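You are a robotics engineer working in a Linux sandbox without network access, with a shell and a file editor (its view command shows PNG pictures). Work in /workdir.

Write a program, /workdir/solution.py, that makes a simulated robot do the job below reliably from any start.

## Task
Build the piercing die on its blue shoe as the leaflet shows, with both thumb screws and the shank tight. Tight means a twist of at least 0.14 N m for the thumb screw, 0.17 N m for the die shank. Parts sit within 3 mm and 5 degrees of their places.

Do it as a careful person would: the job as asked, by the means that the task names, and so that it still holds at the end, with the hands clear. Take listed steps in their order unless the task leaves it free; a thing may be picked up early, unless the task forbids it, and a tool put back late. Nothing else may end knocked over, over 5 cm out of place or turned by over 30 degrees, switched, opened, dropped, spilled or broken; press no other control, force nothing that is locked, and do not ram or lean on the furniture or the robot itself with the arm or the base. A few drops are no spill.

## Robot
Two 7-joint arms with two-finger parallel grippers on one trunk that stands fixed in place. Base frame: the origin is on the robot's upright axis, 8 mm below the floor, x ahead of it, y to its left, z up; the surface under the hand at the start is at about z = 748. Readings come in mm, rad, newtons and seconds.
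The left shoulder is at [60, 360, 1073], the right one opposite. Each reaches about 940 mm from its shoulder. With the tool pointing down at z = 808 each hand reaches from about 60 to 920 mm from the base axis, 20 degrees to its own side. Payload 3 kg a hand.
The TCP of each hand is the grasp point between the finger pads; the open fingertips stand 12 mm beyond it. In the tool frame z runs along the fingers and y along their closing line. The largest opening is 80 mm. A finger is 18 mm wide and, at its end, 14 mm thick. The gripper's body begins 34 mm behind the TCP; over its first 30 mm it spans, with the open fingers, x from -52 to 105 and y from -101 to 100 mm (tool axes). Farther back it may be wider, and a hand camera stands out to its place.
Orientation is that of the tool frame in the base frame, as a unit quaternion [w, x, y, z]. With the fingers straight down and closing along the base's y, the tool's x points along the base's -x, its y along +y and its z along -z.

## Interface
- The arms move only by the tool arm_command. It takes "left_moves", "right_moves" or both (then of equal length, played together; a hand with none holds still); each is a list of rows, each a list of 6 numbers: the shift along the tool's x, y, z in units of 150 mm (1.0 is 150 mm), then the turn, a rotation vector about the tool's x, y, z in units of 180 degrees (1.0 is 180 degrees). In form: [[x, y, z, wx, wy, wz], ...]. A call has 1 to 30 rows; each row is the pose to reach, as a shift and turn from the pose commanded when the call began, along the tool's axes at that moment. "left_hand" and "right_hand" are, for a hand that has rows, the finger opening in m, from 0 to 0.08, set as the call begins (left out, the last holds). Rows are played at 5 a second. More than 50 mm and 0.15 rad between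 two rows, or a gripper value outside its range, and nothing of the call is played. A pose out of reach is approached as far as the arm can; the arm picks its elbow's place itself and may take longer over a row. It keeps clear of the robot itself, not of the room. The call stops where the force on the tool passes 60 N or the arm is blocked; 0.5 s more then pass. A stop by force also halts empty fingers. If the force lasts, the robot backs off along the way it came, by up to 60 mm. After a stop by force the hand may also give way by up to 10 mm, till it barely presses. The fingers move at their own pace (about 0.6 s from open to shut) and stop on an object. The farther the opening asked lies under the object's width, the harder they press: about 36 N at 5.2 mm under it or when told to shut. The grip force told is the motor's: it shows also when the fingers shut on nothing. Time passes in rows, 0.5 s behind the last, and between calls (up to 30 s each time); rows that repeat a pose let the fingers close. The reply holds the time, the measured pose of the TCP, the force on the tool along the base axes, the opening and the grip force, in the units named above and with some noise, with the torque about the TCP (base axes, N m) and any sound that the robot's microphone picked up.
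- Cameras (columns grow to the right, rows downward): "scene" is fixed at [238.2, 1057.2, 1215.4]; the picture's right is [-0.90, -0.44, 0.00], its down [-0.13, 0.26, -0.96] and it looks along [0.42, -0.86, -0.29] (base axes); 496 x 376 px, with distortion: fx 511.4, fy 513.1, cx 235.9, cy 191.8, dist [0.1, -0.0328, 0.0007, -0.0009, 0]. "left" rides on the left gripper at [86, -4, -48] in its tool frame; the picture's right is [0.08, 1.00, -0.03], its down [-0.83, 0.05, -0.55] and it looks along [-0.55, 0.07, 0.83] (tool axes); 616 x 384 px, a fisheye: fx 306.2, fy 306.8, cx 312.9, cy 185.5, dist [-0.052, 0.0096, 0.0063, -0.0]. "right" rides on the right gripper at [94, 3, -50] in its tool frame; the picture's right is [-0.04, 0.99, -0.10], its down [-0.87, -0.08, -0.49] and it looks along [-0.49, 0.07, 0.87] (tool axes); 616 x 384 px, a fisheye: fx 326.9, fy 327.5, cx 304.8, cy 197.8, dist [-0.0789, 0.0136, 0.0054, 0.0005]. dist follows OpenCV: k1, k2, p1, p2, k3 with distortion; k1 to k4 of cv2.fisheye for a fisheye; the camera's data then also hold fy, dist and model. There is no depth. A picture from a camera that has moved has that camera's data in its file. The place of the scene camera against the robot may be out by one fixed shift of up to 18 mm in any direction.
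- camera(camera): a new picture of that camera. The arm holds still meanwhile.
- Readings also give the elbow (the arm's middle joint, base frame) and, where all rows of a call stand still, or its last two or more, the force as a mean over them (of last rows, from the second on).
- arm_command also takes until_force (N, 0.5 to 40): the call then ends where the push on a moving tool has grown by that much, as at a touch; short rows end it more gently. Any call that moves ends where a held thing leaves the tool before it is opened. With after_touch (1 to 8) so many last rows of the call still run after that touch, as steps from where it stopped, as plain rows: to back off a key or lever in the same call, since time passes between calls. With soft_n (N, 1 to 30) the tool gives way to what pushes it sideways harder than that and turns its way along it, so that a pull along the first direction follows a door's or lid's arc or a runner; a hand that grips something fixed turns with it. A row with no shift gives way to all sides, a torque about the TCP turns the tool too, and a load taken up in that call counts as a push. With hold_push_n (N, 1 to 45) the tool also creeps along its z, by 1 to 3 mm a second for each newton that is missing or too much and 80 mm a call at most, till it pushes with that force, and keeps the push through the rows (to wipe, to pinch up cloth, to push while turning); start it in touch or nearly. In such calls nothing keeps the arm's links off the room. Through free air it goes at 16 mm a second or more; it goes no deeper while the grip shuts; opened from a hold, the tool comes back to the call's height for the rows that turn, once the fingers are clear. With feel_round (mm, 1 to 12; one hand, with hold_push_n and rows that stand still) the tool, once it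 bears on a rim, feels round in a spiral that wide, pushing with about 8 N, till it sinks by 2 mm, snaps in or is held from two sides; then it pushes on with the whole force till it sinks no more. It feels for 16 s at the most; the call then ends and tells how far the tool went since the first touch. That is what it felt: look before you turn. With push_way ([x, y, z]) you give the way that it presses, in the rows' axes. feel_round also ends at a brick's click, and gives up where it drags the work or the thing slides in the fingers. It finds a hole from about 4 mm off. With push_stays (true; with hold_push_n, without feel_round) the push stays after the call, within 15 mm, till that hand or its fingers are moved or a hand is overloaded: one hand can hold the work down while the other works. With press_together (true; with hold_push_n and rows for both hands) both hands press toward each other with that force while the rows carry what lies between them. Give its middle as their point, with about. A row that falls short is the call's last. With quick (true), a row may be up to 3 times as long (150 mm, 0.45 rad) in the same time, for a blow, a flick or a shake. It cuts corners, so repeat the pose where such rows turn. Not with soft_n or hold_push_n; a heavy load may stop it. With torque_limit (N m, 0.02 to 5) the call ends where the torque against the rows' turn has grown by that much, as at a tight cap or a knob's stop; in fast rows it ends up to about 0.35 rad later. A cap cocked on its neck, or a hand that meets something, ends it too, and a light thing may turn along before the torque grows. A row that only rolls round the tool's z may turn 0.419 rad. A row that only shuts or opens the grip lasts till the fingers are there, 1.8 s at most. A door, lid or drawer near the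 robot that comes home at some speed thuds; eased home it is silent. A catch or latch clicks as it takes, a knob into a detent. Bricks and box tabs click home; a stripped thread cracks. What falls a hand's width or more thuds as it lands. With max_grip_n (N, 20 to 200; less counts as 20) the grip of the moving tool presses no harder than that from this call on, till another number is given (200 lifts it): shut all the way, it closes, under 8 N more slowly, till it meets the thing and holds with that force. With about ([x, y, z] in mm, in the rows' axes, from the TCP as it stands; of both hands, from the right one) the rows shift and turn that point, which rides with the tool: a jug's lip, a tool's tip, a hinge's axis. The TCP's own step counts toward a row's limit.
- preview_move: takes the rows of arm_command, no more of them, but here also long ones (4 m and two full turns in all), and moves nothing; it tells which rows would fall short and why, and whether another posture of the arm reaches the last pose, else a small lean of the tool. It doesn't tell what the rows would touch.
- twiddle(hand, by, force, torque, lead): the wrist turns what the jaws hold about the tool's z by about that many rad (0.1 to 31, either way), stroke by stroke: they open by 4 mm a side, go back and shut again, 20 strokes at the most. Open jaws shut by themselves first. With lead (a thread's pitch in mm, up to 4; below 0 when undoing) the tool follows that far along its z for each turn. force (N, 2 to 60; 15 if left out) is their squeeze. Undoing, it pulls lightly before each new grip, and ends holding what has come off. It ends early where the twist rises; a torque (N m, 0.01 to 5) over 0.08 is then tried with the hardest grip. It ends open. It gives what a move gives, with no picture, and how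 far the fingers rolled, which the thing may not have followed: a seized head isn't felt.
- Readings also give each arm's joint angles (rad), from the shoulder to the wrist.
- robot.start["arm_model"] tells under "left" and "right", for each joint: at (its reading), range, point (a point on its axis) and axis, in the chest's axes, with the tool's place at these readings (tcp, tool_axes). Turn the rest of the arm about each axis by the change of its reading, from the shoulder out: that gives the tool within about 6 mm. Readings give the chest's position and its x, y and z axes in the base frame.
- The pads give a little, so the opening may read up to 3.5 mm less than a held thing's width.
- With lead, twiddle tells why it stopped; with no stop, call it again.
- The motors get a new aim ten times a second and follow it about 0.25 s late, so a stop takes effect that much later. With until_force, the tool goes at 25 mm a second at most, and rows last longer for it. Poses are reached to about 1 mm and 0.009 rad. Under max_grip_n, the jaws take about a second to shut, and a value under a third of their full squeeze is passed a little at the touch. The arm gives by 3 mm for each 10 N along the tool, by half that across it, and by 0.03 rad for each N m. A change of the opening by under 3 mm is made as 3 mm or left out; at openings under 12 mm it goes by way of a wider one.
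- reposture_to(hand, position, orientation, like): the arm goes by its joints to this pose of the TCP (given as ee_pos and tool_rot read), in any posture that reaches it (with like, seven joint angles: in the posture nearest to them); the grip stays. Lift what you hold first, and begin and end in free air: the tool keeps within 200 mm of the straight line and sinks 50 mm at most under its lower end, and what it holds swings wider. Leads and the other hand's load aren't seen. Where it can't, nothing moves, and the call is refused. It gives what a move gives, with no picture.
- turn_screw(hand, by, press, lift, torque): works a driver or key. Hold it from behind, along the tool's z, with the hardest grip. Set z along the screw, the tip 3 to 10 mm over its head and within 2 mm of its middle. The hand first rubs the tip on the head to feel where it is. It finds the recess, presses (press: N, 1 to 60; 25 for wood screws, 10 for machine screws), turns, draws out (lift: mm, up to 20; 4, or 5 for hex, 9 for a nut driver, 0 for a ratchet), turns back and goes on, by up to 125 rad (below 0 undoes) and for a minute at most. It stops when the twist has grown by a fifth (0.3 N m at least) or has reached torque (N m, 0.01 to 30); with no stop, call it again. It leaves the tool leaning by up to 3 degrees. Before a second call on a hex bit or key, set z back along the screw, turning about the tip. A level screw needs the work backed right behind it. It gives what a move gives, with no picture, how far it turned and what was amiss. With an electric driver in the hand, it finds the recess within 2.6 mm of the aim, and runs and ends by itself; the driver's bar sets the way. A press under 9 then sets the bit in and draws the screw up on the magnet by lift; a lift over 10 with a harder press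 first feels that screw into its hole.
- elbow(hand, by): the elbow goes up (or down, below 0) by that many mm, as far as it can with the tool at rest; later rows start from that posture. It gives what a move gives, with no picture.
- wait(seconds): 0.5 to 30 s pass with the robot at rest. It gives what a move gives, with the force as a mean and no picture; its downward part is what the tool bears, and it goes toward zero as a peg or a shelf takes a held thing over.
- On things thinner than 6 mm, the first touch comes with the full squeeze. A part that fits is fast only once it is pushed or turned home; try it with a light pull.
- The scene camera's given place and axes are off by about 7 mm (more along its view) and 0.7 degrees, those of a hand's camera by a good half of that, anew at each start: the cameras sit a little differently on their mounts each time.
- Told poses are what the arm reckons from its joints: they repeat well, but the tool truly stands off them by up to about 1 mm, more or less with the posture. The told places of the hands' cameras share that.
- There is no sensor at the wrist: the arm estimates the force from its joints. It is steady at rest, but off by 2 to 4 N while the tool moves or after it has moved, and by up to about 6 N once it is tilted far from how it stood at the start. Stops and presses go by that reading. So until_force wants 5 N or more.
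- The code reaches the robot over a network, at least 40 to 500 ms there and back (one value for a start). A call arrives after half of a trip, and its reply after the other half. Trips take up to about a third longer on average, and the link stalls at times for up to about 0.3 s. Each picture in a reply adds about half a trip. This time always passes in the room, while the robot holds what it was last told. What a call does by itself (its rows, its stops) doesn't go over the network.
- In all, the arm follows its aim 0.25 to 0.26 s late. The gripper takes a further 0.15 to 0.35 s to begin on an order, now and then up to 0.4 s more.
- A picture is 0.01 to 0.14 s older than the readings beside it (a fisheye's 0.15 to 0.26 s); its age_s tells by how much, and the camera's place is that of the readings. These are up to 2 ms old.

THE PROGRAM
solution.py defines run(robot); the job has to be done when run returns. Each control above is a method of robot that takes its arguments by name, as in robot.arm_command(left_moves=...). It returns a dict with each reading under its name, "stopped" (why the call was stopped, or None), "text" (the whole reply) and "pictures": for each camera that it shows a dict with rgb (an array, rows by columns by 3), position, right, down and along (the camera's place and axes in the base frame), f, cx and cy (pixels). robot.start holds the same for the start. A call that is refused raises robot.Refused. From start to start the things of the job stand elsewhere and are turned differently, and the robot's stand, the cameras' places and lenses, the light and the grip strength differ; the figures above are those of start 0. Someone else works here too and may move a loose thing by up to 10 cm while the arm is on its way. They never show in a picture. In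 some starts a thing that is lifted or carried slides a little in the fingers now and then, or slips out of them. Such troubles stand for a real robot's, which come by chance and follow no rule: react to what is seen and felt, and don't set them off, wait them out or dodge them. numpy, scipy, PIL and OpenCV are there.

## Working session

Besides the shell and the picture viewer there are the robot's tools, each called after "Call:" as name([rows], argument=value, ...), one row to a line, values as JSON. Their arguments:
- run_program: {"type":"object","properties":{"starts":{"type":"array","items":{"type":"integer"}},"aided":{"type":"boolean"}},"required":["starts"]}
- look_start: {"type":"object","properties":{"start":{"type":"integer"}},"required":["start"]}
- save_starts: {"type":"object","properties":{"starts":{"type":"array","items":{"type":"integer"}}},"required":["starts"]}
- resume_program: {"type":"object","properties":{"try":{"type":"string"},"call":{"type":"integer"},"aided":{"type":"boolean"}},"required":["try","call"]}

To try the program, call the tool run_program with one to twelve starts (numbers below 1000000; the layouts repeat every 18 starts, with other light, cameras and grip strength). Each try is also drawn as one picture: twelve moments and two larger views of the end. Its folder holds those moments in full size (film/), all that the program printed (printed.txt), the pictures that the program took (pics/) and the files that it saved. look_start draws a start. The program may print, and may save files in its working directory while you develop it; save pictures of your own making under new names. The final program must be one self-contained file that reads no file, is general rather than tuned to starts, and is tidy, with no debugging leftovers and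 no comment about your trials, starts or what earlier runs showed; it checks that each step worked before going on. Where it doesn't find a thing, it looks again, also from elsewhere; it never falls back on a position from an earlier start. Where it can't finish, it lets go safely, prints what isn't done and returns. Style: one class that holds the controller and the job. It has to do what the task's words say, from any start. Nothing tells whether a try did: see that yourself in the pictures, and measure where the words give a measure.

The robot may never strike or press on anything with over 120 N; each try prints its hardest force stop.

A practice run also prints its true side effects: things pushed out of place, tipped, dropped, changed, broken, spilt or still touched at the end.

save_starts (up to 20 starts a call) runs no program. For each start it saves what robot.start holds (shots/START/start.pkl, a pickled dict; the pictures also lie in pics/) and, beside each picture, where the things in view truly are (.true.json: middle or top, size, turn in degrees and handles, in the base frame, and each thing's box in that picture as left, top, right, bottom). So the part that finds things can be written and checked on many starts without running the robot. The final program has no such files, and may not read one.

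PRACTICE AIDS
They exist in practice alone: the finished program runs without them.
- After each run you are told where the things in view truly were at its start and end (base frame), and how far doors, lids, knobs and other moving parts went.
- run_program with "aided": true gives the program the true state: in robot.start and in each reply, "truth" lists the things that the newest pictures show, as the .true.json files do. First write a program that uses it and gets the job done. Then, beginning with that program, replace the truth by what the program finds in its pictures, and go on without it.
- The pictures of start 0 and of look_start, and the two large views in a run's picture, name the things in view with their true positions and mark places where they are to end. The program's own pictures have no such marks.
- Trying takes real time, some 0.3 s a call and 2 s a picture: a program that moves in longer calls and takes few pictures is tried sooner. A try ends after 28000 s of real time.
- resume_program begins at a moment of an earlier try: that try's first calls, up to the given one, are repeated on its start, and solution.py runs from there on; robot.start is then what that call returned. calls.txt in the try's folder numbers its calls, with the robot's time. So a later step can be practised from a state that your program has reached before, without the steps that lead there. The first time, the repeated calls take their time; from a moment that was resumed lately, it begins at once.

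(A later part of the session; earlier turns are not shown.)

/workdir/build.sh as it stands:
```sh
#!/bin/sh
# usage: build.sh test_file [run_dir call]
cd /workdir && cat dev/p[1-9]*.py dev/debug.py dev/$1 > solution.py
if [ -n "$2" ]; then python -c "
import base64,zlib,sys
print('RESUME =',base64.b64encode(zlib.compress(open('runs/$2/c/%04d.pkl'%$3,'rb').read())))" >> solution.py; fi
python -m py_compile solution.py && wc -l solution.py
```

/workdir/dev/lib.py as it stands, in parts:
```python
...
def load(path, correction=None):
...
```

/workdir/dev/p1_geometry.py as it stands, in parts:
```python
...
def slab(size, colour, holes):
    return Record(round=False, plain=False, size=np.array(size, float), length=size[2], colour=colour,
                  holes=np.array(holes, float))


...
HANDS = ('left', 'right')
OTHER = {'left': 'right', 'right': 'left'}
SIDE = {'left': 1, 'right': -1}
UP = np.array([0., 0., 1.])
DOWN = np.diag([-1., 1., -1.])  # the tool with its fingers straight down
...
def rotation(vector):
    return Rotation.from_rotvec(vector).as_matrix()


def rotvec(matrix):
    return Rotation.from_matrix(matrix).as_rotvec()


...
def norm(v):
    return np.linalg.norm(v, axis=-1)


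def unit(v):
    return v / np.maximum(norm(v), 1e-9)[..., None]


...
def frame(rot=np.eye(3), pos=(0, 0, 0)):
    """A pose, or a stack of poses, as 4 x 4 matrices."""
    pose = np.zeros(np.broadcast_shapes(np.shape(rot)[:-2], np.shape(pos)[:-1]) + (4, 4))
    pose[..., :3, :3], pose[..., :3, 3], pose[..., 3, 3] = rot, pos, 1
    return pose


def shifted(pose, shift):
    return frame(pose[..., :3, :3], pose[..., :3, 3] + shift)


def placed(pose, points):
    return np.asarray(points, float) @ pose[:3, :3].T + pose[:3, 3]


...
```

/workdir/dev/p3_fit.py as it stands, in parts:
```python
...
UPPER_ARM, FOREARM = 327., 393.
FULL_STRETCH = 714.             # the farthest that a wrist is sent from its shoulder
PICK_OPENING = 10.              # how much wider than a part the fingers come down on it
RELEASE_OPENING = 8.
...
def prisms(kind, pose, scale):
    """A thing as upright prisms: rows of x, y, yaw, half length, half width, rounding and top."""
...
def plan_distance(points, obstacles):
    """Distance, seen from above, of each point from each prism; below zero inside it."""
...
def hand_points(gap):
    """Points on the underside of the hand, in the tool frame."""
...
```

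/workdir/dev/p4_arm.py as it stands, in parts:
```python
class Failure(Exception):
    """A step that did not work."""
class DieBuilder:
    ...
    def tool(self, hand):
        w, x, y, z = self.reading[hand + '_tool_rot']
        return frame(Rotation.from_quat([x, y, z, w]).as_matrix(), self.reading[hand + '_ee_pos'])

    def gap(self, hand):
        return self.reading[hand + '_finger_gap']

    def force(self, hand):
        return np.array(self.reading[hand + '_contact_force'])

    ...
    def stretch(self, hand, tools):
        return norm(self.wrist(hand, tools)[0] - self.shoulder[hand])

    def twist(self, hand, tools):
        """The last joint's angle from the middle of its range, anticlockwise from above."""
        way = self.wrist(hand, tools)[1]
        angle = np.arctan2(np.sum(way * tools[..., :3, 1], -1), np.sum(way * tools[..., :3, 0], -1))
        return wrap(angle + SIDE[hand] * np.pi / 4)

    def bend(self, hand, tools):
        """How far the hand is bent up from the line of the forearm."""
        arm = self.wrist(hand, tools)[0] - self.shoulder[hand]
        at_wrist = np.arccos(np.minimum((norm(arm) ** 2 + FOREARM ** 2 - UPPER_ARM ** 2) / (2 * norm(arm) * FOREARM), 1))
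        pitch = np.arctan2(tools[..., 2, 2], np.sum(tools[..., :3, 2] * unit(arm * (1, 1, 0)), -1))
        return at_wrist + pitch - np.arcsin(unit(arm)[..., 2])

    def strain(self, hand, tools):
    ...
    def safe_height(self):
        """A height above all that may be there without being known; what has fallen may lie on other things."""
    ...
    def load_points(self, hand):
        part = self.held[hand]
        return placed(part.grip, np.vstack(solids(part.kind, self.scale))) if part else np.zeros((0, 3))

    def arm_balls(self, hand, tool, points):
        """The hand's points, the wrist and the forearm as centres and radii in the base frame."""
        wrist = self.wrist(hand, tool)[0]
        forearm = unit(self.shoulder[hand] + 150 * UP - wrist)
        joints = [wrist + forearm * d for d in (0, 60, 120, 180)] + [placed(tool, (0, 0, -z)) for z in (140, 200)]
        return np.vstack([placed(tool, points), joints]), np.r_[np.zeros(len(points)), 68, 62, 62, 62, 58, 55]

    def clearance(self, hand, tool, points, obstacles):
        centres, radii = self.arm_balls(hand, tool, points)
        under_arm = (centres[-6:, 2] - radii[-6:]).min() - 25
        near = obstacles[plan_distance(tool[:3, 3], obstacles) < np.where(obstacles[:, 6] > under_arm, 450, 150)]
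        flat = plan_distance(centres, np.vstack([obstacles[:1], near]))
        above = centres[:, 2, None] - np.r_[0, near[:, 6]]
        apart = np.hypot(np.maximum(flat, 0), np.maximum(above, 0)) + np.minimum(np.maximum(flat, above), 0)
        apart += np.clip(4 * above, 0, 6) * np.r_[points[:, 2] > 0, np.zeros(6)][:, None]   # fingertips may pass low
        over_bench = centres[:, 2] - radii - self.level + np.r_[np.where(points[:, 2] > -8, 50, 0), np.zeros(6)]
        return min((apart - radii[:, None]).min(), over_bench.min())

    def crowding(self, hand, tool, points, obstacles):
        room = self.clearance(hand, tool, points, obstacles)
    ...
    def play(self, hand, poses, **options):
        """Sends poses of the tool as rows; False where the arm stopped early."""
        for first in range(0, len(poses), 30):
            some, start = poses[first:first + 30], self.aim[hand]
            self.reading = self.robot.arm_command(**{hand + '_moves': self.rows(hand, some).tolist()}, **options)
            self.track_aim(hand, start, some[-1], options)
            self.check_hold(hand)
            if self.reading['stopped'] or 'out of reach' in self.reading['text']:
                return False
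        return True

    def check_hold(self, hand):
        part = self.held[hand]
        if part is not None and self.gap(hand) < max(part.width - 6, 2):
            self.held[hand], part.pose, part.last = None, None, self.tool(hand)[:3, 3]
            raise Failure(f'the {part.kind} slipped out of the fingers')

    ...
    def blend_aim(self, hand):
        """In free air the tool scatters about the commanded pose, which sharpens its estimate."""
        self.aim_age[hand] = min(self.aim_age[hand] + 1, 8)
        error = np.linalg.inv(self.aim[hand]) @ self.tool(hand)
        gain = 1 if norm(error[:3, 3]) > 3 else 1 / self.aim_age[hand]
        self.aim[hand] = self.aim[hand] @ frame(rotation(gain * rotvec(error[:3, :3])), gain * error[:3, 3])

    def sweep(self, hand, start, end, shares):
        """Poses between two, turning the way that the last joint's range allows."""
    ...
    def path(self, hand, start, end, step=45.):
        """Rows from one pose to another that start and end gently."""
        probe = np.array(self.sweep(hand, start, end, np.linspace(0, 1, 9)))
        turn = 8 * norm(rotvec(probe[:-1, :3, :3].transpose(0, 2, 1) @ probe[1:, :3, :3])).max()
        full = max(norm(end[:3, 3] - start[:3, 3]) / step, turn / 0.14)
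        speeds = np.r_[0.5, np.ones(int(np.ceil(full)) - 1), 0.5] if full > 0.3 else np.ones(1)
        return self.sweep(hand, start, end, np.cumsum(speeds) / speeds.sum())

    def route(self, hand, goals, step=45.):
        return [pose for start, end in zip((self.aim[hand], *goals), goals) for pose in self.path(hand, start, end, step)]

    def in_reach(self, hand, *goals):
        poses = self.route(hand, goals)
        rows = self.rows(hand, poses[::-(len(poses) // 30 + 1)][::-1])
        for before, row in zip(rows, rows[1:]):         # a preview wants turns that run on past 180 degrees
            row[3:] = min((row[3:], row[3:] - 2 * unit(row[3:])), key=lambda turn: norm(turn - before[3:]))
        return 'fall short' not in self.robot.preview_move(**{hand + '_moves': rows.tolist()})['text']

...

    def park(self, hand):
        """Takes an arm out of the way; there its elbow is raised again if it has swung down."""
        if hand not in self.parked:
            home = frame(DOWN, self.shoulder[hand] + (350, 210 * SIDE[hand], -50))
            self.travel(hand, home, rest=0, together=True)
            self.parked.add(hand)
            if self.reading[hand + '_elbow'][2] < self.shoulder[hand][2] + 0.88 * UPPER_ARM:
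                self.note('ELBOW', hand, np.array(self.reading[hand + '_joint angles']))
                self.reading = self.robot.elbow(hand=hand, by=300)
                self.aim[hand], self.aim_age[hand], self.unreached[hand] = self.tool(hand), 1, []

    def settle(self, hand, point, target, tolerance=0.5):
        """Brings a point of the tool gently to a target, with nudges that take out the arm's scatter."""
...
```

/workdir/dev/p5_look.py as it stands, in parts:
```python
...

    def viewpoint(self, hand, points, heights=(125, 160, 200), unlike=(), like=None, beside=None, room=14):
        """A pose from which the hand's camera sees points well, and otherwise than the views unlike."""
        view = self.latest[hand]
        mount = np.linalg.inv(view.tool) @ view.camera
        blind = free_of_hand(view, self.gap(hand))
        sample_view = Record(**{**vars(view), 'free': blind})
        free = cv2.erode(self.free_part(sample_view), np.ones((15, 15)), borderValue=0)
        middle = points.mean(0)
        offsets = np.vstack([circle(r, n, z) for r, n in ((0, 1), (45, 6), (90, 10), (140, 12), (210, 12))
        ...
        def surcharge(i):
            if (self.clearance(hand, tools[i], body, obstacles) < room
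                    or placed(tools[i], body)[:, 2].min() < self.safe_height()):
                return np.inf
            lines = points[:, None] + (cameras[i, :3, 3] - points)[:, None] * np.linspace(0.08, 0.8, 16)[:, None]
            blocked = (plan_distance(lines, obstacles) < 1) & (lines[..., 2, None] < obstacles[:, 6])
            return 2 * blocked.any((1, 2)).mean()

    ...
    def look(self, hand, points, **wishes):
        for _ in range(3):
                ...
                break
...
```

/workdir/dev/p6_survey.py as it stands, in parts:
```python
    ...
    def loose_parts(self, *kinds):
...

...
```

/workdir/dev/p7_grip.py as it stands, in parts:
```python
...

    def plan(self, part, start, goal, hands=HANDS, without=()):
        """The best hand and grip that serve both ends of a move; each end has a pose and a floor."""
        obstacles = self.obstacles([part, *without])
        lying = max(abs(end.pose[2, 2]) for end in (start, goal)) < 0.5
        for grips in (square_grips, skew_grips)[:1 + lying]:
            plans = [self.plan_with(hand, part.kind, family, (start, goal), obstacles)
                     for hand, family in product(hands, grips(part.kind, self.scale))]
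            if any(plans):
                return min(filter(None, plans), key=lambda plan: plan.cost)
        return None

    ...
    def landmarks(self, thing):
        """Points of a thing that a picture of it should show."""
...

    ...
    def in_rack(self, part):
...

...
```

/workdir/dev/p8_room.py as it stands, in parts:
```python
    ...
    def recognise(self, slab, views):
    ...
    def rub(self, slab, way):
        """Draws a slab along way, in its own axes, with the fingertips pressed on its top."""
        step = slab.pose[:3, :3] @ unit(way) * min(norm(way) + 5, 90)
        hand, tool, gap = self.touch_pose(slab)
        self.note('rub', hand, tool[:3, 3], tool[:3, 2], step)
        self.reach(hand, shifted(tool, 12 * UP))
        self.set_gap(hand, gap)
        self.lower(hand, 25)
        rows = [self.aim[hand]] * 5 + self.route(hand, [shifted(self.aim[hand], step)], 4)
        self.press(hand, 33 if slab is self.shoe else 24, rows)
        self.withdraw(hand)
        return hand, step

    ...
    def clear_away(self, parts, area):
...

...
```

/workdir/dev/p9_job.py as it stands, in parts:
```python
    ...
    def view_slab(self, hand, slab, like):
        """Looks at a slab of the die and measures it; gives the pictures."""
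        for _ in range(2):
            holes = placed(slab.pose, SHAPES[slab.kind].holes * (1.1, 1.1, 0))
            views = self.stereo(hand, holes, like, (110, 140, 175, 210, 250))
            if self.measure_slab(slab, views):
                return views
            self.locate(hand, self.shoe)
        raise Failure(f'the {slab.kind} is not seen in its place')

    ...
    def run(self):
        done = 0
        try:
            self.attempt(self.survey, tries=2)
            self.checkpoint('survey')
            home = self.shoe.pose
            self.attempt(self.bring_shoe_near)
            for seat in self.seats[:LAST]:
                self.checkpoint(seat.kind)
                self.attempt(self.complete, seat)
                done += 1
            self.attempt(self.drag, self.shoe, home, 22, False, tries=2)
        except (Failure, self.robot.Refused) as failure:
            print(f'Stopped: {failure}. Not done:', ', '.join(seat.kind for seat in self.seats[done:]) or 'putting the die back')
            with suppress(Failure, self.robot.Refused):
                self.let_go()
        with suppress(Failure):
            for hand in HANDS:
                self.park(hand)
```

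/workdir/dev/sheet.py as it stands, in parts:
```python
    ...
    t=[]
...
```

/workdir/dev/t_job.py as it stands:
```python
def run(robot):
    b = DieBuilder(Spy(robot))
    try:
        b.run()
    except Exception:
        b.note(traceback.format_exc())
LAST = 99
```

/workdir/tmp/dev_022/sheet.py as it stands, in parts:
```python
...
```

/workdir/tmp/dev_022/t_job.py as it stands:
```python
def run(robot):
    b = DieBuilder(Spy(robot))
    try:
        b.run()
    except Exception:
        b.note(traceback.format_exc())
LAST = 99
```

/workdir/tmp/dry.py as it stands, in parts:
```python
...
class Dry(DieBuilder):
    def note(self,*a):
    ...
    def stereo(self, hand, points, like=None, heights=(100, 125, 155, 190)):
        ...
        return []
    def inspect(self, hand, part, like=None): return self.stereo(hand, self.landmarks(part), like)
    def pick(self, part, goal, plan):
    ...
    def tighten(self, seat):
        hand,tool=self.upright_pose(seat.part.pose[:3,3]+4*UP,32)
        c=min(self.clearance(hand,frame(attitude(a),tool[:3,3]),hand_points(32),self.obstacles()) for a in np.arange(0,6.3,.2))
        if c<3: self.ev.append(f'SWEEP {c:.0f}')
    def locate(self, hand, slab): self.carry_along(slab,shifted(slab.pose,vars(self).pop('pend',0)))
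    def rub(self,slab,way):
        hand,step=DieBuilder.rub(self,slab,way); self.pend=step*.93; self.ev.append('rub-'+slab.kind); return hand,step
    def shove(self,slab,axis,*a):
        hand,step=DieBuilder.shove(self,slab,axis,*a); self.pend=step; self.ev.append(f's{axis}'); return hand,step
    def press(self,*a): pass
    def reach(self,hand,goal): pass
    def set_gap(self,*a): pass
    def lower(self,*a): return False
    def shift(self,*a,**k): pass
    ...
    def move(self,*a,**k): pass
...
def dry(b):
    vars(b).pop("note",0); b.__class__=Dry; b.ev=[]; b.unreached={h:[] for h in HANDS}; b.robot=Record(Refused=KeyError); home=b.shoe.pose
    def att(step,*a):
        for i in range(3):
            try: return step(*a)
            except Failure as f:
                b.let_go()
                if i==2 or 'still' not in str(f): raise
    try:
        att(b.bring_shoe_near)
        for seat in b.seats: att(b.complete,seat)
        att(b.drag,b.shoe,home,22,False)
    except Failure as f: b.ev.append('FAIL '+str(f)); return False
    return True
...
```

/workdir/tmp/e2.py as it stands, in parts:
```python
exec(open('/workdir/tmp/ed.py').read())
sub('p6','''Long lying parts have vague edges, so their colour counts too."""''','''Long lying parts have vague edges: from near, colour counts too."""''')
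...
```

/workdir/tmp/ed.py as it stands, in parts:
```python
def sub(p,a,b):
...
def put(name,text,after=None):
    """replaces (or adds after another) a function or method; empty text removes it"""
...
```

```bash
cd /workdir && cat tmp/jq.py; cat > tmp/jq2.py <<'EOF'
import sys,glob,pickle,numpy as np
np.set_printoptions(precision=2,suppress=True,linewidth=200)
d,h,a,b=sys.argv[1],sys.argv[2],int(sys.argv[3]),int(sys.argv[4])
for f in sorted(glob.glob(f'/workdir/runs/{d}/v/*.pkl')):
    n=int(f[-8:-4])
    if a<=n<=b:
        v,st,T=pickle.load(open(f,'rb')); r=st['reading']
        if v['hand']==h: print(n,np.array(r[h+'_joint angles']),np.array(r[h+'_elbow']).round(),v['tool'][:3,3].round(),v['tool'][:3,2],v['tool'][:3,0])
EOF
python tmp/jq2.py 024_start221 left 500 590; echo; python tmp/jq2.py 024_start216 left 860 940; python - <<'EOF'
import pickle,numpy as np
np.set_printoptions(precision=3,suppress=True,linewidth=200)
m=pickle.load(open('/workdir/shots/0/start.pkl','rb'))['arm_model']['left']
for k,v in m.items(): print(k,np.array(v).tolist())
EOF
```

```text
import sys,pickle,glob,numpy as np
np.set_printoptions(precision=2,suppress=True,linewidth=200)
for d in sys.argv[1:]:
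    fs=sorted(glob.glob('/workdir/runs/'+d+'/v/*.pkl'))
    Q=[]
    for f in fs[::3]:
        v,st,T=pickle.load(open(f,'rb')); r=st['reading']
        Q.append([v['n'],*r['left_joint angles'],*r['right_joint angles']])
    Q=np.array(Q); print(d,'max|q1,q3,q5| L',np.abs(Q[:,[1,3,5]]).max(0),'R',np.abs(Q[:,[8,10,12]]).max(0))
    if len(sys.argv)==2: print(Q[::6,[0,8,9,10,11,12,13,14]])
501 [ 0.33  0.94  0.26  1.24 -0.25  0.99 -1.11] [ 339.  241. 1195.] [717.  -9. 845.] [ 0.  0. -1.] [0.17 0.98 0.  ]
511 [ 0.1   1.1   0.59  1.18 -0.63  1.03 -3.29] [ 366.  282. 1155.] [732.  11. 809.] [ 0.01  0.01 -1.  ] [ 0.62 -0.79 -0.  ]
514 [ 0.47  1.    0.02  1.2  -0.04  0.95  0.08] [ 336.  219. 1175.] [731.  11. 810.] [-0.    0.01 -1.  ] [-0.92  0.4   0.01]
517 [ 0.42  0.99  0.09  1.2  -0.1   0.95 -0.26] [ 340.  227. 1176.] [731.  11. 812.] [-0.  0. -1.] [-0.71  0.7   0.  ]
522 [ 0.66  1.04  0.06  1.15 -0.63  1.14 -1.07] [ 306.  164. 1162.] [680. -52. 807.] [ 0.25  0.43 -0.87] [0.43 0.75 0.5 ]
525 [ 0.34  0.95  0.26  1.23 -0.25  0.99 -1.12] [ 339.  240. 1193.] [718. -11. 844.] [ 0.  0. -1.] [0.18 0.98 0.  ]
526 [ 0.34  0.95  0.26  1.23 -0.25  0.99 -1.12] [ 339.  240. 1193.] [718. -11. 844.] [ 0.  0. -1.] [0.18 0.98 0.  ]
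529 [ 0.27  0.58 -0.15  2.06 -1.23  0.21 -1.37] [ 295.  309. 1294.] [673. 257. 812.] [ 0.45  0.21 -0.87] [0.78 0.37 0.5 ]
532 [ 0.41  0.46 -0.02  2.12 -1.12  0.41 -1.3 ] [ 257.  277. 1320.] [623. 133. 848.] [ 0.45  0.21 -0.87] [0.78 0.37 0.5 ]
535 [ 0.26  0.63 -0.12  1.99 -1.17  0.26 -1.39] [ 307.  305. 1280.] [690. 246. 802.] [ 0.44  0.23 -0.87] [0.77 0.39 0.5 ]
551 [ 0.46  1.    0.02  1.1  -0.02  1.04  0.66] [ 338.  221. 1174.] [748.  10. 844.] [ 0.  0. -1.] [-0.98 -0.18 -0.  ]
554 [0.25 1.12 0.13 1.02 0.47 1.07 1.28] [ 368.  272. 1136.] [765.  41. 806.] [-0.17 -0.47 -0.86] [-0.3  -0.81  0.5 ]
557 [-0.18  0.56  0.03  2.03  0.94  0.61  1.05] [ 294.  400. 1298.] [659. 410. 812.] [ 0.21 -0.45 -0.87] [ 0.37 -0.78  0.5 ]
560 [-0.24  0.83 -0.06  1.54  0.78  0.85  1.18] [ 339.  434. 1226.] [755. 502. 812.] [ 0.21 -0.45 -0.87] [ 0.37 -0.78  0.5 ]
563 [-0.35  0.65  0.22  1.96  1.45  0.51  0.83] [ 306.  432. 1276.] [695. 415. 802.] [ 0.5  -0.5  -0.71] [ 0.5  -0.51  0.7 ]
572 [ 0.92  0.99 -0.19  1.27  2.22 -0.52 -1.55] [ 260.  124. 1178.] [670. -23. 858.] [ 0.71 -0.   -0.71] [-0.71 -0.   -0.71]
578 [ 0.91  1.   -0.18  1.28  2.16 -0.51 -1.49] [ 261.  123. 1175.] [669. -22. 849.] [ 0.71  0.   -0.71] [-0.71  0.   -0.71]
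582 [ 0.91  1.   -0.18  1.28  2.16 -0.51 -1.49] [ 261.  123. 1175.] [669. -22. 849.] [ 0.71  0.   -0.71] [-0.71  0.   -0.71]
586 [ 0.91  1.   -0.18  1.28  2.16 -0.51 -1.49] [ 261.  123. 1175.] [669. -22. 849.] [ 0.71  0.   -0.71] [-0.71  0.   -0.71]

913 [ 0.29  0.93  0.01  1.41 -0.65  0.4  -2.12] [ 350.  271. 1195.] [822. 122. 831.] [ 0.49  0.09 -0.87] [0.85 0.15 0.5 ]
916 [ 0.24  0.86 -0.08  1.64 -0.7   0.19 -2.11] [ 347.  297. 1216.] [793. 208. 801.] [ 0.49  0.09 -0.86] [0.85 0.15 0.5 ]
919 [ 0.24  1.24  0.08  0.89 -0.54  0.59 -2.3 ] [ 374.  275. 1097.] [891. 133. 812.] [ 0.49  0.1  -0.87] [0.85 0.17 0.5 ]
928 [ 0.31  0.93  0.01  1.41 -0.65  0.42 -2.08] [ 349.  268. 1195.] [819. 119. 830.] [ 0.49  0.1  -0.87] [0.85 0.17 0.5 ]
931 [ 0.46  0.82 -0.17  1.67 -0.72  0.43 -1.61] [ 323.  245. 1229.] [753. 154. 801.] [ 0.42  0.26 -0.87] [0.74 0.45 0.5 ]
934 [ 0.23  1.24  0.1   0.9  -0.58  0.59 -2.28] [ 375.  277. 1099.] [890. 133. 812.] [ 0.49  0.1  -0.87] [0.85 0.17 0.5 ]
at [0.1206, 0.15987, 0.09529, 1.92929, -0.01745, 1.05366, 0.22375]
range [[-2.86234, 2.86234], [-1.72788, 1.72788], [-2.86234, 2.86234], [0.10472, 3.03687], [-2.86234, 2.86234], [-0.57596, 3.12414], [-3.64774, 2.07694]]
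point [[60.0, 360.0, 0.0], [60.0, 360.0, 0.0], [109.9, 354.0, 312.0], [189.5, 336.4, 298.9], [555.0, 254.9, 180.6], [555.0, 254.9, 180.6], [640.8, 235.4, 73.6]]
axis [[0.0, 0.0, -1.0], [0.1203, 0.9927, 0.0], [-0.158, 0.0191, -0.9873], [0.213, 0.9769, -0.0152], [-0.8475, 0.1925, 0.4947], [0.2215, 0.9752, -0.0001], [0.0004, 0.0, 1.0]]
slides [False, False, False, False, False, False, False]
tcp [640.7, 235.4, -26.4]
tool_axes [[-1.0, -0.0004, 0.0004], [-0.0004, 1.0, 0.0], [-0.0004, 0.0, -1.0]]
```

View /workdir/runs/024_start216/film.png

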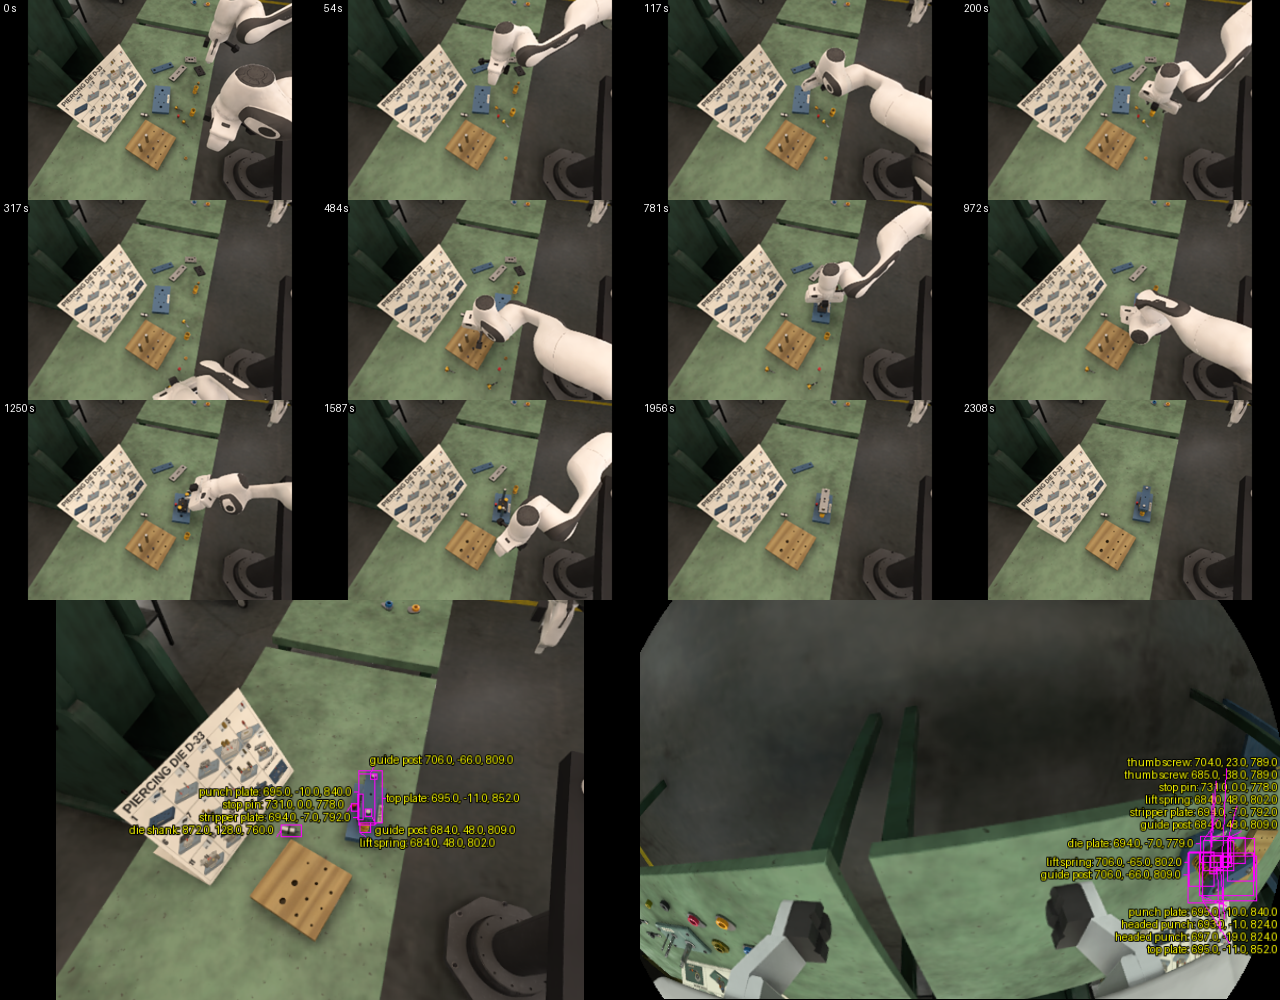

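```bash
cd /workdir && grep -h "reposture\|elbow" runs/023*/trace.txt | cut -c1-330 | head; cat runs/023*/log.txt | cut -c1-200 | head -20; cat > tmp/t24.py <<'EOF'
exec(open('/workdir/dev/lib.py').read())
import itertools
st0=pickle.load(open('/workdir/shots/0/start.pkl','rb'))
def fk(h,q,chest):
    m=st0['arm_model'][h]; M=np.eye(4); P=[];A=[]
    for p,a,at,x in zip(m['point'],m['axis'],m['at'],q):
        P.append(placed(M,p)); A.append(M[:3,:3]@a)
        M=M@frame(pos=p)@frame(rotation(np.array(a)*(x-at)))@frame(pos=-np.array(p))
    return np.array(P)+chest,np.array(A),placed(M,m['tcp'])+chest
D=[]
for f in sorted(glob.glob('/workdir/runs/024*/v/*.pkl')):
    v,st,T=pickle.load(open(f,'rb')); r=st['reading']; h=v['hand']; q=np.array(r[h+'_joint angles'])
    P,A,tcp=fk(h,q,st['shoulder'][h]-st0['arm_model'][h]['point'][0])
    D.append(Record(h=h,q=q,P=P,A=A,tool=v['tool'],sh=st['shoulder'][h],f=f))
pickle.dump(D,open('/workdir/tmp/fk.pkl','wb'))
print(len(D)); print(st0['arm_model']['right'])
EOF
python tmp/t24.py
```

```text
2 reposture_to {'hand': 'right', 'position': [849.5, -300.5, 1019.9], 'orientation': [0.247, -0.002, 0.969, 0.002], 'like': [2.8, -1.3, -2.0, 1.3, -1.4, 1.1, 0]} t7.7 [849.6, -300.2, 1019.2] F[-2.1, -1.1, 0.4] M[0.1, -0.19, -0.03] gap 80.0 0.1 q7 0.644 
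4 reposture_to {'hand': 'right', 'position': [410.6, -571.6, 1021.1], 'orientation': [0.005, -0.004, 1.0, 0.001], 'like': [0.344, 0.197, 0.087, 1.927, -0.021, 1.018, 0.44]} t12.7 [410.8, -571.4, 1021.1] F[-0.9, 0.2, 0.3] M[-0.08, -0.09, 0.09] gap 80.0 0.2 q7 -0.316 
6 reposture_to {'hand': 'right', 'position': [851.0, -301.6, 1020.7], 'orientation': [0.246, 0.001, 0.969, -0.003], 'like': [2.8, -1.3, -2.0, 1.3, -1.4, 1.1, 0]} t20.5 [851.0, -300.8, 1020.2] F[-2.0, -1.2, -0.1] M[0.07, -0.21, 0.19] gap 80.0 0.0 q7 0.648 
7 reposture_to {'hand': 'right', 'position': [851.0, -300.8, 1020.2], 'orientation': [0.247, 0.0, 0.969, -0.004], 'like': [0.344, 0.197, 0.087, 1.927, -0.021, 1.018, 0.44]} t27.8 [851.1, -300.9, 1019.7] F[-0.3, 0.9, -1.0] M[-0.07, -0.12, -0.11] gap 80.0 0.1 q7 0.267 
10 reposture_to {'hand': 'right', 'position': [849.4, -298.8, 1020.3], 'orientation': [0.247, -0.002, 0.969, -0.003], 'like': [2.8, -1.3, -2.0, 1.3, -1.4, 1.1, 0]} t39.5 [849.3, -298.8, 1020.5] F[-1.4, -0.9, -0.7] M[-0.04, -0.13, 0.12] gap 80.0 0.1 q7 0.646 
12 elbow {'hand': 'right', 'by': 300} t45.0 [410.4, -570.2, 1021.7] F[0.6, 0.9, 1.4] M[-0.22, 0.11, 0.01] gap 80.0 0.1 q7 -0.463 right hand out of reach, approached as far as the arm can: row 1
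1635
{'at': [0.11694, 0.02251, 0.08116, 2.11674, -0.00262, 1.00269, 0.19932], 'range': [[-2.86234, 2.86234], [-1.72788, 1.72788], [-2.86234, 2.86234], [0.10472, 3.03687], [-2.86234, 2.86234], [-0.57596, 3.12414], [-3.64774, 2.07694]], 'point': [[60.0, -360.0, 0.0], [60.0, -360.0, 0.0], [67.1, -359.2, 315.9], [147.9, -342.9, 314.1], [508.7, -270.2, 176.9], [508.7, -270.2, 176.9], [595.0, -252.8, 69.9]], 'axis': [[0.0, 0.0, 1.0], [-0.1167, 0.9932, 0.0], [0.0224, 0.0026, 0.9997], [-0.1968, 0.9804, 0.0018], [0.8261, 0.1669, -0.5382], [-0.1982, 0.9802, -0.0004], [-0.0002, -0.0005, -1.0]], 'slides': [False, False, False, False, False, False, False], 'tcp': [594.9, -252.9, -30.1], 'tool_axes': [[-1.0, -0.0003, 0.0002], [-0.0003, 1.0, -0.0005], [-0.0002, -0.0005, -1.0]]}
```

```bash
cd /workdir && cat > tmp/t25.py <<'EOF'
exec(open('/workdir/dev/lib.py').read())
D=pickle.load(open('/workdir/tmp/fk.pkl','rb'))
T=np.array([d.tool for d in D]); S=np.array([d.sh for d in D]); W=np.array([d.P[4] for d in D]); Q=np.array([d.q for d in D])
sg=np.array([SIDE[d.h] for d in D]); F=np.array([d.A[4] for d in D])*sg[:,None]; J6=np.array([d.A[5] for d in D])
axis=T[:,:3,2]; fl=T[:,:3,3]-207*axis
def way_to(p):
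    t=p-fl; return unit(t-axis*np.sum(t*axis,-1,keepdims=True))
pc=lambda e: np.percentile(e,[50,90,98,99.5,100]).round(2)
for up in (0,100,150,200,250,300):
    w=fl+88*way_to(S+up*UP); print(up,pc(norm(w-W)),pc(norm(unit(S+up*UP-w)-F)))
w=fl+88*way_to(S)
for it in range(3):
    arm=S-w; n=norm(arm)
    a=np.arccos(np.minimum((n**2+FOREARM**2-UPPER_ARM**2)/(2*n*FOREARM),1))+0.2117
    fore=unit(arm)*np.cos(a)[:,None]+unit(UP-unit(arm)*unit(arm)[:,2:])*np.sin(a)[:,None]
    w=fl+88*way_to(fl+fore); print('it',it,pc(norm(w-W)),pc(norm(fore-F)))
print('q5',pc(np.abs(Q[:,4])),'q6',np.percentile(Q[:,5],[0,1,5,50]))
# when q5 is large, does the elbow swing?
for lo,hi in ((0,.3),(.3,.6),(.6,1),(1,1.5),(1.5,3)):
    m=(np.abs(Q[:,4])>lo)&(np.abs(Q[:,4])<=hi); print(lo,m.sum(),pc(norm(w-W)[m]),pc(norm(fl+88*way_to(S+150*UP)-W)[m]),pc(norm(fl+88*way_to(S)-W)[m]))
side=np.cross(axis,unit(W-fl)); print(np.percentile(np.sum(side*J6,1),[0,1,50,100]))
EOF
python tmp/t25.py
```

```text
0 [ 13.52  39.48 174.34 174.53 175.62] [0.62 0.86 0.95 1.02 1.09]
100 [ 12.8   34.48 174.49 174.69 176.26] [0.48 0.68 0.77 0.81 0.82]
150 [ 12.54  32.4  174.61 174.77 176.38] [0.41 0.59 0.68 0.71 0.77]
200 [ 11.93  31.02 174.69 175.31 176.3 ] [0.34 0.51 0.6  0.63 0.73]
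250 [ 11.4   30.76 174.79 175.68 175.97] [0.28 0.43 0.52 0.59 0.69]
300 [ 10.78  30.06 174.88 175.34 175.79] [0.23 0.37 0.46 0.57 0.67]
it 0 [  9.3   29.62 175.22 175.67 176.31] [0.09 0.26 0.44 0.59 0.68]
it 1 [  9.34  27.1  174.94 175.14 176.08] [0.09 0.26 0.4  0.52 0.61]
it 2 [  9.16  27.48 175.01 175.48 176.36] [0.08 0.26 0.41 0.53 0.62]
q5 [0.3  0.85 2.87 2.88 2.88] q6 [-0.58 -0.57  0.22  0.94]
0 806 [  6.46  14.7   35.55  96.93 172.89] [ 5.64 12.23 17.05 23.59 37.12] [ 5.82 11.63 15.01 17.25 19.2 ]
0.3 445 [ 15.11  25.9   36.21 120.87 146.46] [17.4  25.87 32.09 41.59 67.93] [19.1  26.85 32.34 37.34 48.03]
0.6 284 [ 14.1   30.62  52.36 174.27 176.36] [27.1  39.25 47.4  83.93 96.19] [30.88 45.13 53.52 73.17 84.32]
1 44 [  9.67  35.24  85.38  99.45 104.14] [51.77 70.23 86.33 91.77 93.59] [62.99 84.85 94.42 97.41 98.4 ]
1.5 54 [175.38 175.48 175.6  175.6  175.6 ] [174.62 176.38 176.38 176.38 176.38] [174.4  175.62 175.62 175.62 175.62]
[1. 1. 1. 1.]
```

```bash
cd /workdir && grep -h "pressed\|wrung" runs/02[0-4]*/log.txt | awk '{print $4,$5}' | sort | uniq -c; grep -h -B1 -A1 "pressed 42\|pressed 30" runs/024*/log.txt | cut -c1-120 | head -30; grep -h " tw " runs/024*/log.txt | sed 's/np.float64//g' | grep "'by': 0.5" | sed 's/.*torque.: //; s/\[(.*//' | cut -c1-150 | awk '{$2="";$3="";$4="";print}' | cut -c1-7,20-100 | sort | uniq -c | sort -rn | head -12; W=180 ./lgr 024_start223 385 400;  W=180 ./lgr 024_start223 800 850
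```

```text
     85 pressed 15
     32 pressed 30
     10 pressed 42
      3 pressed 45
    126 wrung 12
     46 wrung 20
     19 wrung 30
[279 t582 r497] pressed 15 3.146 [-2.7 -0.7 15.3]
[280 t585 r499] pressed 30 2.948 [-2.8  0.1 30.8]
[281 t587 r502] pressed 42 0.149 [-5.4 -0.4 43.9]
[283 t591 r505] CHECKPOINT die plate
--
[391 t797 r749] pressed 15 5.014 [ 1.4  0.7 10.2]
[392 t799 r757] pressed 30 0.614 [-1.6 -3.1 31.6]
[394 t802 r763] CHECKPOINT stop pin
--
[336 t555 r510] pressed 15 2.325 [-1.5  0.6 16.4]
[337 t557 r512] pressed 30 2.526 [-3.   1.6 31.5]
[338 t559 r514] pressed 42 1.827 [-2.5  1.3 43.1]
[340 t562 r516] CHECKPOINT die plate
--
[420 t693 r674] pressed 15 4.283 [ 0.1 -0.8 12.4]
[421 t695 r682] pressed 30 0.383 [-1.9  1.6 31.5]
[423 t698 r686] CHECKPOINT button
--
[398 t655 r671] pressed 15 3.432 [-1.2 -0.7 11.7]
[399 t657 r680] pressed 30 -0.468 [-4.1  1.7 31.8]
[401 t660 r686] CHECKPOINT stop pin
--
[393 t791 r781] pressed 15 9.038 [-3.4  2.6 14.8]
[394 t793 r792] pressed 30 -0.062 [-4.5  3.3 30.5]
[396 t796 r799] CHECKPOINT stop pin
--
[302 t481 r506] pressed 15 3.340 [-1.5 -2.6 11.1]
[303 t483 r517] pressed 30 -0.660 [-5.3  1.7 31.4]
[305 t486 r524] CHECKPOINT stop pin
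--
      9 (0.231)st at the wrist rose to the torque asked for 0.035 2
      4 (0.2805ist at the wrist rose to the torque asked for 0.035 2
      4 (0.231)st at the wrist rose to the torque asked for 0.192 2
      1 (0.2805twist at the wrist rose to the torque asked for 0.035 2
      1 (0.2805the twist at the wrist rose to the torque asked for 0.035 2
      1 (0.231)wist at the wrist rose to the torque asked for 0.017 2
      1 (0.231)st at the wrist rose to the torque asked for 0.175 2
      1 (0.231)st at the wrist rose to the torque asked for 0.105 2
[389 t679] slab shoe 0.84 [663.95 -22.61 754.83] [ 1.38 2.86 -0.09] 42.93
[389 t679] located shoe [ 1.38 -5.14 -0.17] -1.30
[395 t686] slab die plate 0.97 [664.56 -22.81 770.05] [ 0.61 -0.2 0.02] 43.08
[398 t689] slab die plate 0.98 [664.51 -22.77 770.06] [-0.06 0.03 0. ] 43.18
[398 t689] in hand button 0.45 0.82 [-0.86 -0.23 -0.3 ] -7.91
[398 t689] FAILURE no hand gets to [670. -29. 783.]
[807 t1625] slab shoe 0.85 [664.2 -22.89 754.97] [-0.21 0.15 0.01] 43.15
[810 t1628] slab shoe 0.85 [664.15 -23.02 754.71] [-0.05 -0.12 -0.26] 43.18
[810 t1628] in hand spring 0.56 0.64 [-0.68 0.12 0.86] 0.13
[815 t1636] touch spring left 89.32 of 93.12 [ 0.06 -0.2 89.33] [-3. -1.1 -2.1]
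[816 t1639] wrung 12 [ 0.79 0.69 89.03] [-2.8 -1.5 9.5]
[818 t1644] wrung 20 [ 2.12 2.59 89.16] [-3.3 -0.4 19.3]
[820 t1649] wrung 30 [ 1.15 2.98 89.07] [-4.2 -0.5 29.5]
[822 t1652] FAILURE the spring does not find its seat
[826 t1661] set down spring [ 605. -184.47 792.93] [ 1.13 0.37 -4.18]
[836 t1679] slab shoe 1.00 [665. -23.88 755.76] [ 0.86 -0.86 1.05] 42.84
[842 t1686] found spring 0.76 [ 605.98 -190.1 792.02] 1.00 0 
[842 t1686] confirm spring 0.86 [0.85 0.86] [ 605.99 -190.12 791.64] [ 0.01 -0.03 -0.38]
[842 t1686] plan spring left 1.15 [-0. -0. -4.5] [ 0. 0. -1.] [ 0. 0. -1.]
[845 t1690] confirm spring 0.82 [0.81 0.87 0.77] [ 605.93 -190.13 791.46] [-0.06 -0.01 -0.18]
[849 t1696] grip 24.10 25.65 [ 0.15 -0. -4.36] [-0.3 1.6 -1.7]
```

```bash
cd /workdir && cat tmp/ed.py && cp -r dev tmp/dev_024 && cat > tmp/e3.py <<'EOF'
exec(open('/workdir/tmp/ed.py').read())
put('wrist','''    def wrist(self, hand, tools, toward=None):
        """Where the wrist lies when it is turned toward the shoulder or a given way, and the way to it."""
        axis = tools[..., :3, 2]
        flange = tools[..., :3, 3] - 207 * axis
        toward = self.shoulder[hand] - flange if toward is None else toward
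        way = unit(toward - axis * np.sum(toward * axis, -1, keepdims=True))
        return flange + 88 * way, way

    def forearm(self, hand, tools):
        """The way from the wrist to the raised elbow."""
        arm = self.shoulder[hand] - self.wrist(hand, tools)[0]
        cos = np.minimum((norm(arm) ** 2 + FOREARM ** 2 - UPPER_ARM ** 2) / (2 * norm(arm) * FOREARM), 1)[..., None]
        return cos * unit(arm) + np.sqrt(1 - cos ** 2) * unit(UP - unit(arm) * unit(arm)[..., 2:])
''')
put('bend','''    def bend(self, hand, tools):
        """How far the hand is bent up from the line of the forearm."""
        outward = unit((self.wrist(hand, tools)[0] - self.shoulder[hand]) * (1, 1, 0))
        of_hand, of_forearm = (np.arctan2(np.sum(way * outward, -1), -way[..., 2])
                               for way in (tools[..., :3, 2], -self.forearm(hand, tools)))
        return of_hand - of_forearm
''')
put('arm_balls','''    def arm_balls(self, hand, tool, points):
        """The hand's points, the wrist and the forearm with its bulge, as centres and radii in the base frame."""
        forearm = self.forearm(hand, tool)
        wrist, way = self.wrist(hand, tool, forearm + 0.2 * UP)
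        inward = SIDE[hand] * np.cross(way, tool[:3, 2])
        centres = np.vstack([placed(tool, [*points, -140 * UP, -200 * UP]), wrist + FOREARM_BALLS[:, :2] @ (forearm, inward)])
        return centres, np.r_[np.zeros(len(points)), 58, 55, FOREARM_BALLS[:, 2]]
''')
put('clearance','''    def clearance(self, hand, tool, points, obstacles):
        centres, radii = self.arm_balls(hand, tool, points)
        ahead = (centres - tool[:3, 3]) @ tool[:3, 2]
        under_arm = (centres[:, 2] - radii)[radii > 0].min() - 25
        near = obstacles[plan_distance(tool[:3, 3], obstacles) < np.where(obstacles[:, 6] > under_arm, 450, 150)]
        flat = plan_distance(centres, np.vstack([obstacles[:1], near]))
        above = centres[:, 2, None] - np.r_[0, near[:, 6]]
        apart = np.hypot(np.maximum(flat, 0), np.maximum(above, 0)) + np.minimum(np.maximum(flat, above), 0)
        apart += np.clip(4 * above, 0, 6) * (ahead > 0)[:, None]        # fingertips may pass low
        over_bench = centres[:, 2] - radii - self.level + 50 * (ahead > -8)
        return min((apart - radii[:, None]).min(), over_bench.min())
''')
sub('p3',"FULL_STRETCH = 714. ","""FOREARM_BALLS = np.array([(0, 0, 68), (60, 0, 62), (120, 0, 62), (180, 0, 62),     # along, inward, radius
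                          (0, 88, 52), (70, 85, 48), (140, 60, 48)])
FULL_STRETCH = 714. """)
sub('p4',"""            self.check_hold(hand)
            if self.reading['stopped'] or""","""            self.check_hold(hand)
            if 'leant on' in self.reading['text']:
                self.unreached[hand].append(some[-1])
            if self.reading['stopped'] or""")
put('travel','''    def go_over(self, hand, goal, rest):
        """Goes up, across and down to a pose, over everything known; False where it falls short."""
        start, obstacles = self.aim[hand], self.obstacles()
        points = np.vstack([hand_points(self.gap(hand)), self.load_points(hand)])
        height = max(start[2, 3], goal[2, 3])
        slant_is_free = True
        for pose in self.sweep(hand, start, goal, np.linspace(0, 1, 3 * len(self.path(hand, start, goal)))):
            centres, radii = self.arm_balls(hand, pose, points)
            beside = plan_distance(centres, obstacles) < radii[:, None] + 18
            floor = np.where(beside, obstacles[:, 6], self.safe_height() - 20).max(1)
            lack = (floor + 15 + radii - centres[:, 2]).max()
            height, slant_is_free = max(height, pose[2, 3] + lack), slant_is_free and lack < -50
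        over = [] if slant_is_free else [shifted(pose, UP * (height - pose[2, 3])) for pose in (start, goal)]
        for attempt in range(2 if self.in_reach(hand, *over, goal) else 0):
            self.parked.discard(hand)
            self.move(hand, *over[attempt:], goal, step=25 if self.held[hand] else 45, rest=rest)
            if self.reading['stopped'] or 'leant on' in self.reading['text'] or norm(self.force(hand)) > 22:
                raise Failure(f'the {hand} arm met something on its way')
            self.blend_aim(hand)
            error = np.linalg.inv(goal) @ self.tool(hand)
            if norm(error[:3, 3]) < 4 and norm(rotvec(error[:3, :3])) < 0.03:
                return True
        self.note('UNREACHED', hand, goal[:3, 3], goal[:3, 2], goal[:3, 0], self.stretch(hand, goal), self.twist(hand, goal), self.joints(hand))
        return False

    def travel(self, hand, goal):
        """The same with the other arm out of the way; an arm that has wound itself up is unwound first."""
        self.park(OTHER[hand])
        if self.held[hand] is None and self.winding(hand) > 1.8:
            self.park(hand)
        arrived = self.go_over(hand, goal, 3)
        if not arrived and self.winding(hand) > 1:
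            self.park(hand)
            arrived = self.go_over(hand, goal, 3)
        if not arrived:
            self.unreached[hand].append(goal)
        return arrived
''')
put('park','''    def park(self, hand):
        """Takes an arm out of the way and into a plain posture."""
        if hand not in self.parked:
            home = self.shoulder[hand] + (350, 210 * SIDE[hand], -50)
            if not self.go_over(hand, frame(DOWN, home), 0) or self.winding(hand) > 0.9:
                self.note('REPOSTURE', hand, self.joints(hand))
                self.shift(hand, (home - self.aim[hand][:3, 3]) * UP, step=25)
                self.reading = self.robot.reposture_to(hand=hand, position=home.tolist(), orientation=[0, 0, 1, 0],
                                                       like=list(self.robot.start[hand + '_joint angles']))
                self.aim[hand], self.aim_age[hand] = self.tool(hand), 1
            self.parked.add(hand)
''')
put('joints','''    def joints(self, hand):
        return np.array(self.reading[hand + '_joint angles'])

    def winding(self, hand):
        """How far the joints that turn an arm about its own length are from their middles."""
        return np.abs(self.joints(hand)[[0, 2, 4]]).max()
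''',after='force')
sub('p5',"like=None, beside=None, room=14):","like=None, beside=None, room=14, above=0.):")
sub('p5',".min() < self.safe_height()):",".min() < max(above, self.safe_height())):")
put('stereo','''    def stereo(self, hand, points, heights=(100, 125, 155, 190), **wishes):
        first = self.look(hand, points, heights=heights, **wishes)
        return [first, self.look(hand, points, heights=heights, beside=first, **wishes)]
''')
sub('p7',"self.stereo(hand, self.landmarks(part), like)","self.stereo(hand, self.landmarks(part), like=like)")
sub('p9',"self.stereo(hand, holes, like, (110, 140, 175, 210, 250))","self.stereo(hand, holes, (110, 140, 175, 210, 250), like=like)")
put('locate','''    def locate(self, hand, slab):
        """Finds a slab on the bench anew, near where it was, keeping the hand above all that it carries."""
        top = max(thing.pose[2, 3] for thing in self.joined(slab))
        for heights in ((150, 185, 220, 250), (250, 290)):
            if self.recognise(slab, self.stereo(hand, self.landmarks(slab), heights, above=top + 15)):
                return
        raise Failure(f'the {slab.kind} is not found')
''')
put('carry_along','''    def joined(self, slab):
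        """A slab and all that moves with it."""
        die = [self.shoe, *(seat.part for seat in self.seats if seat.part)]
        rack = [self.block, *(part for part in self.loose_parts() if part.pose is not None and self.in_rack(part))]
        return next(group for group in (die, rack, [slab]) if any(slab is thing for thing in group))

    def carry_along(self, slab, pose):
        motion = pose @ np.linalg.inv(slab.pose)
        for thing in self.joined(slab):
            thing.pose, thing.missed = motion @ thing.pose, False
''')
sub('p8',"""        rows = [self.aim[hand]] * 5 + self.route(hand, [shifted(self.aim[hand], step)], 4)
        self.press(hand, 33 if slab is self.shoe else 24, rows)
""","""        self.bear_down(hand, 36 if slab is self.shoe else 24)
        self.shift(hand, step, step=4)
        self.note('rubbed', self.force(hand))
""")
put('bear_down','''    def bear_down(self, hand, force):
        """Loads a touching tool by the arm's own give, so that it sinks only a little if it slips off."""
        left = force * ARM_GIVE
        for _ in range(3):
            depth = min(0.7 * (force - self.force(hand)[2]) * ARM_GIVE, left)
            self.shift(hand, -depth * UP, step=3)
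            left -= depth
            self.note('  bear', depth, self.force(hand), self.tool(hand)[:3, 3])
''',after='lower')
sub('p3',"PICK_OPENING = 10. ","ARM_GIVE = 0.33                 # mm for each newton along the tool\nPICK_OPENING = 10. ")
sub('p7','''hands=HANDS, without=()):
        """The best hand and grip that serve both ends of a move; each end has a pose and a floor."""
        obstacles = self.obstacles([part, *without])''','''hands=HANDS, without=(), also=()):
        """The best hand and grip that serve both ends of a move; each end has a pose and a floor."""
        obstacles = np.array([*self.obstacles([part, *without]), *also])''')
put('fetch_from_behind','''    def fetch_from_behind(self):
        """Brings forward the parts that the arms would hardly get at once the die has grown."""
        def hampered(part):
            now, later = (self.plan(part, part, part, also=rows) for rows in ((), die))
            return later is None or later.cost > now.cost + 0.5

        die = [row[:5] + (12, row[6]) for row in prisms('shoe', shifted(self.shoe.pose, 100 * UP), self.scale)]
        self.clear_away([part for part in self.loose_parts() if not self.in_rack(part) and hampered(part)], die)
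''',after='bring_shoe_near')
sub('p9',"""                self.attempt(self.complete, seat)
""","""                if seat.kind == 'post':
                    with suppress(Failure):
                        self.attempt(self.fetch_from_behind, tries=4)
                self.attempt(self.complete, seat)
""")
EOF
python tmp/e3.py && ./build.sh t_job.py && grep -n "rest=0\|together" dev/p*.py
```

```text
def sub(p,a,b):
    import glob
    p=glob.glob(f'/workdir/dev/{p}*.py')[0] if '/' not in p else p
    s=open(p).read(); assert s.count(a)==1,(p,a,s.count(a)); open(p,'w').write(s.replace(a,b))
def put(name,text,after=None):
    """replaces (or adds after another) a function or method; empty text removes it"""
    import glob,re
    for p in sorted(glob.glob('/workdir/dev/p[1-9]*.py')):
        L=open(p).read().split('\n')
        for i,l in enumerate(L):
            m=re.match(r'( *)def '+(after or name)+r'\(',l)
            if m and len(m[1])==(4 if re.search(r'p[4-9]',p) and '(self' in l else 0):
                j=i+1
                while j<len(L) and (not L[j].strip() or len(L[j])-len(L[j].lstrip())>len(m[1])): j+=1
                while not L[j-1].strip(): j-=1
                new=text.strip('\n').split('\n') if text else []
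                if after: L[j:j]=['']*(1 if m[1] else 2)+new
                elif new: L[i:j]=new
                else: L[i-(1 if m[1] else 2):j]=[]
                open(p,'w').write('\n'.join(L)); return
    raise KeyError(name)
2180 solution.py
dev/p4_arm.py:250:    def move(self, hand, *goals, step=45., rest=0, **options):
```

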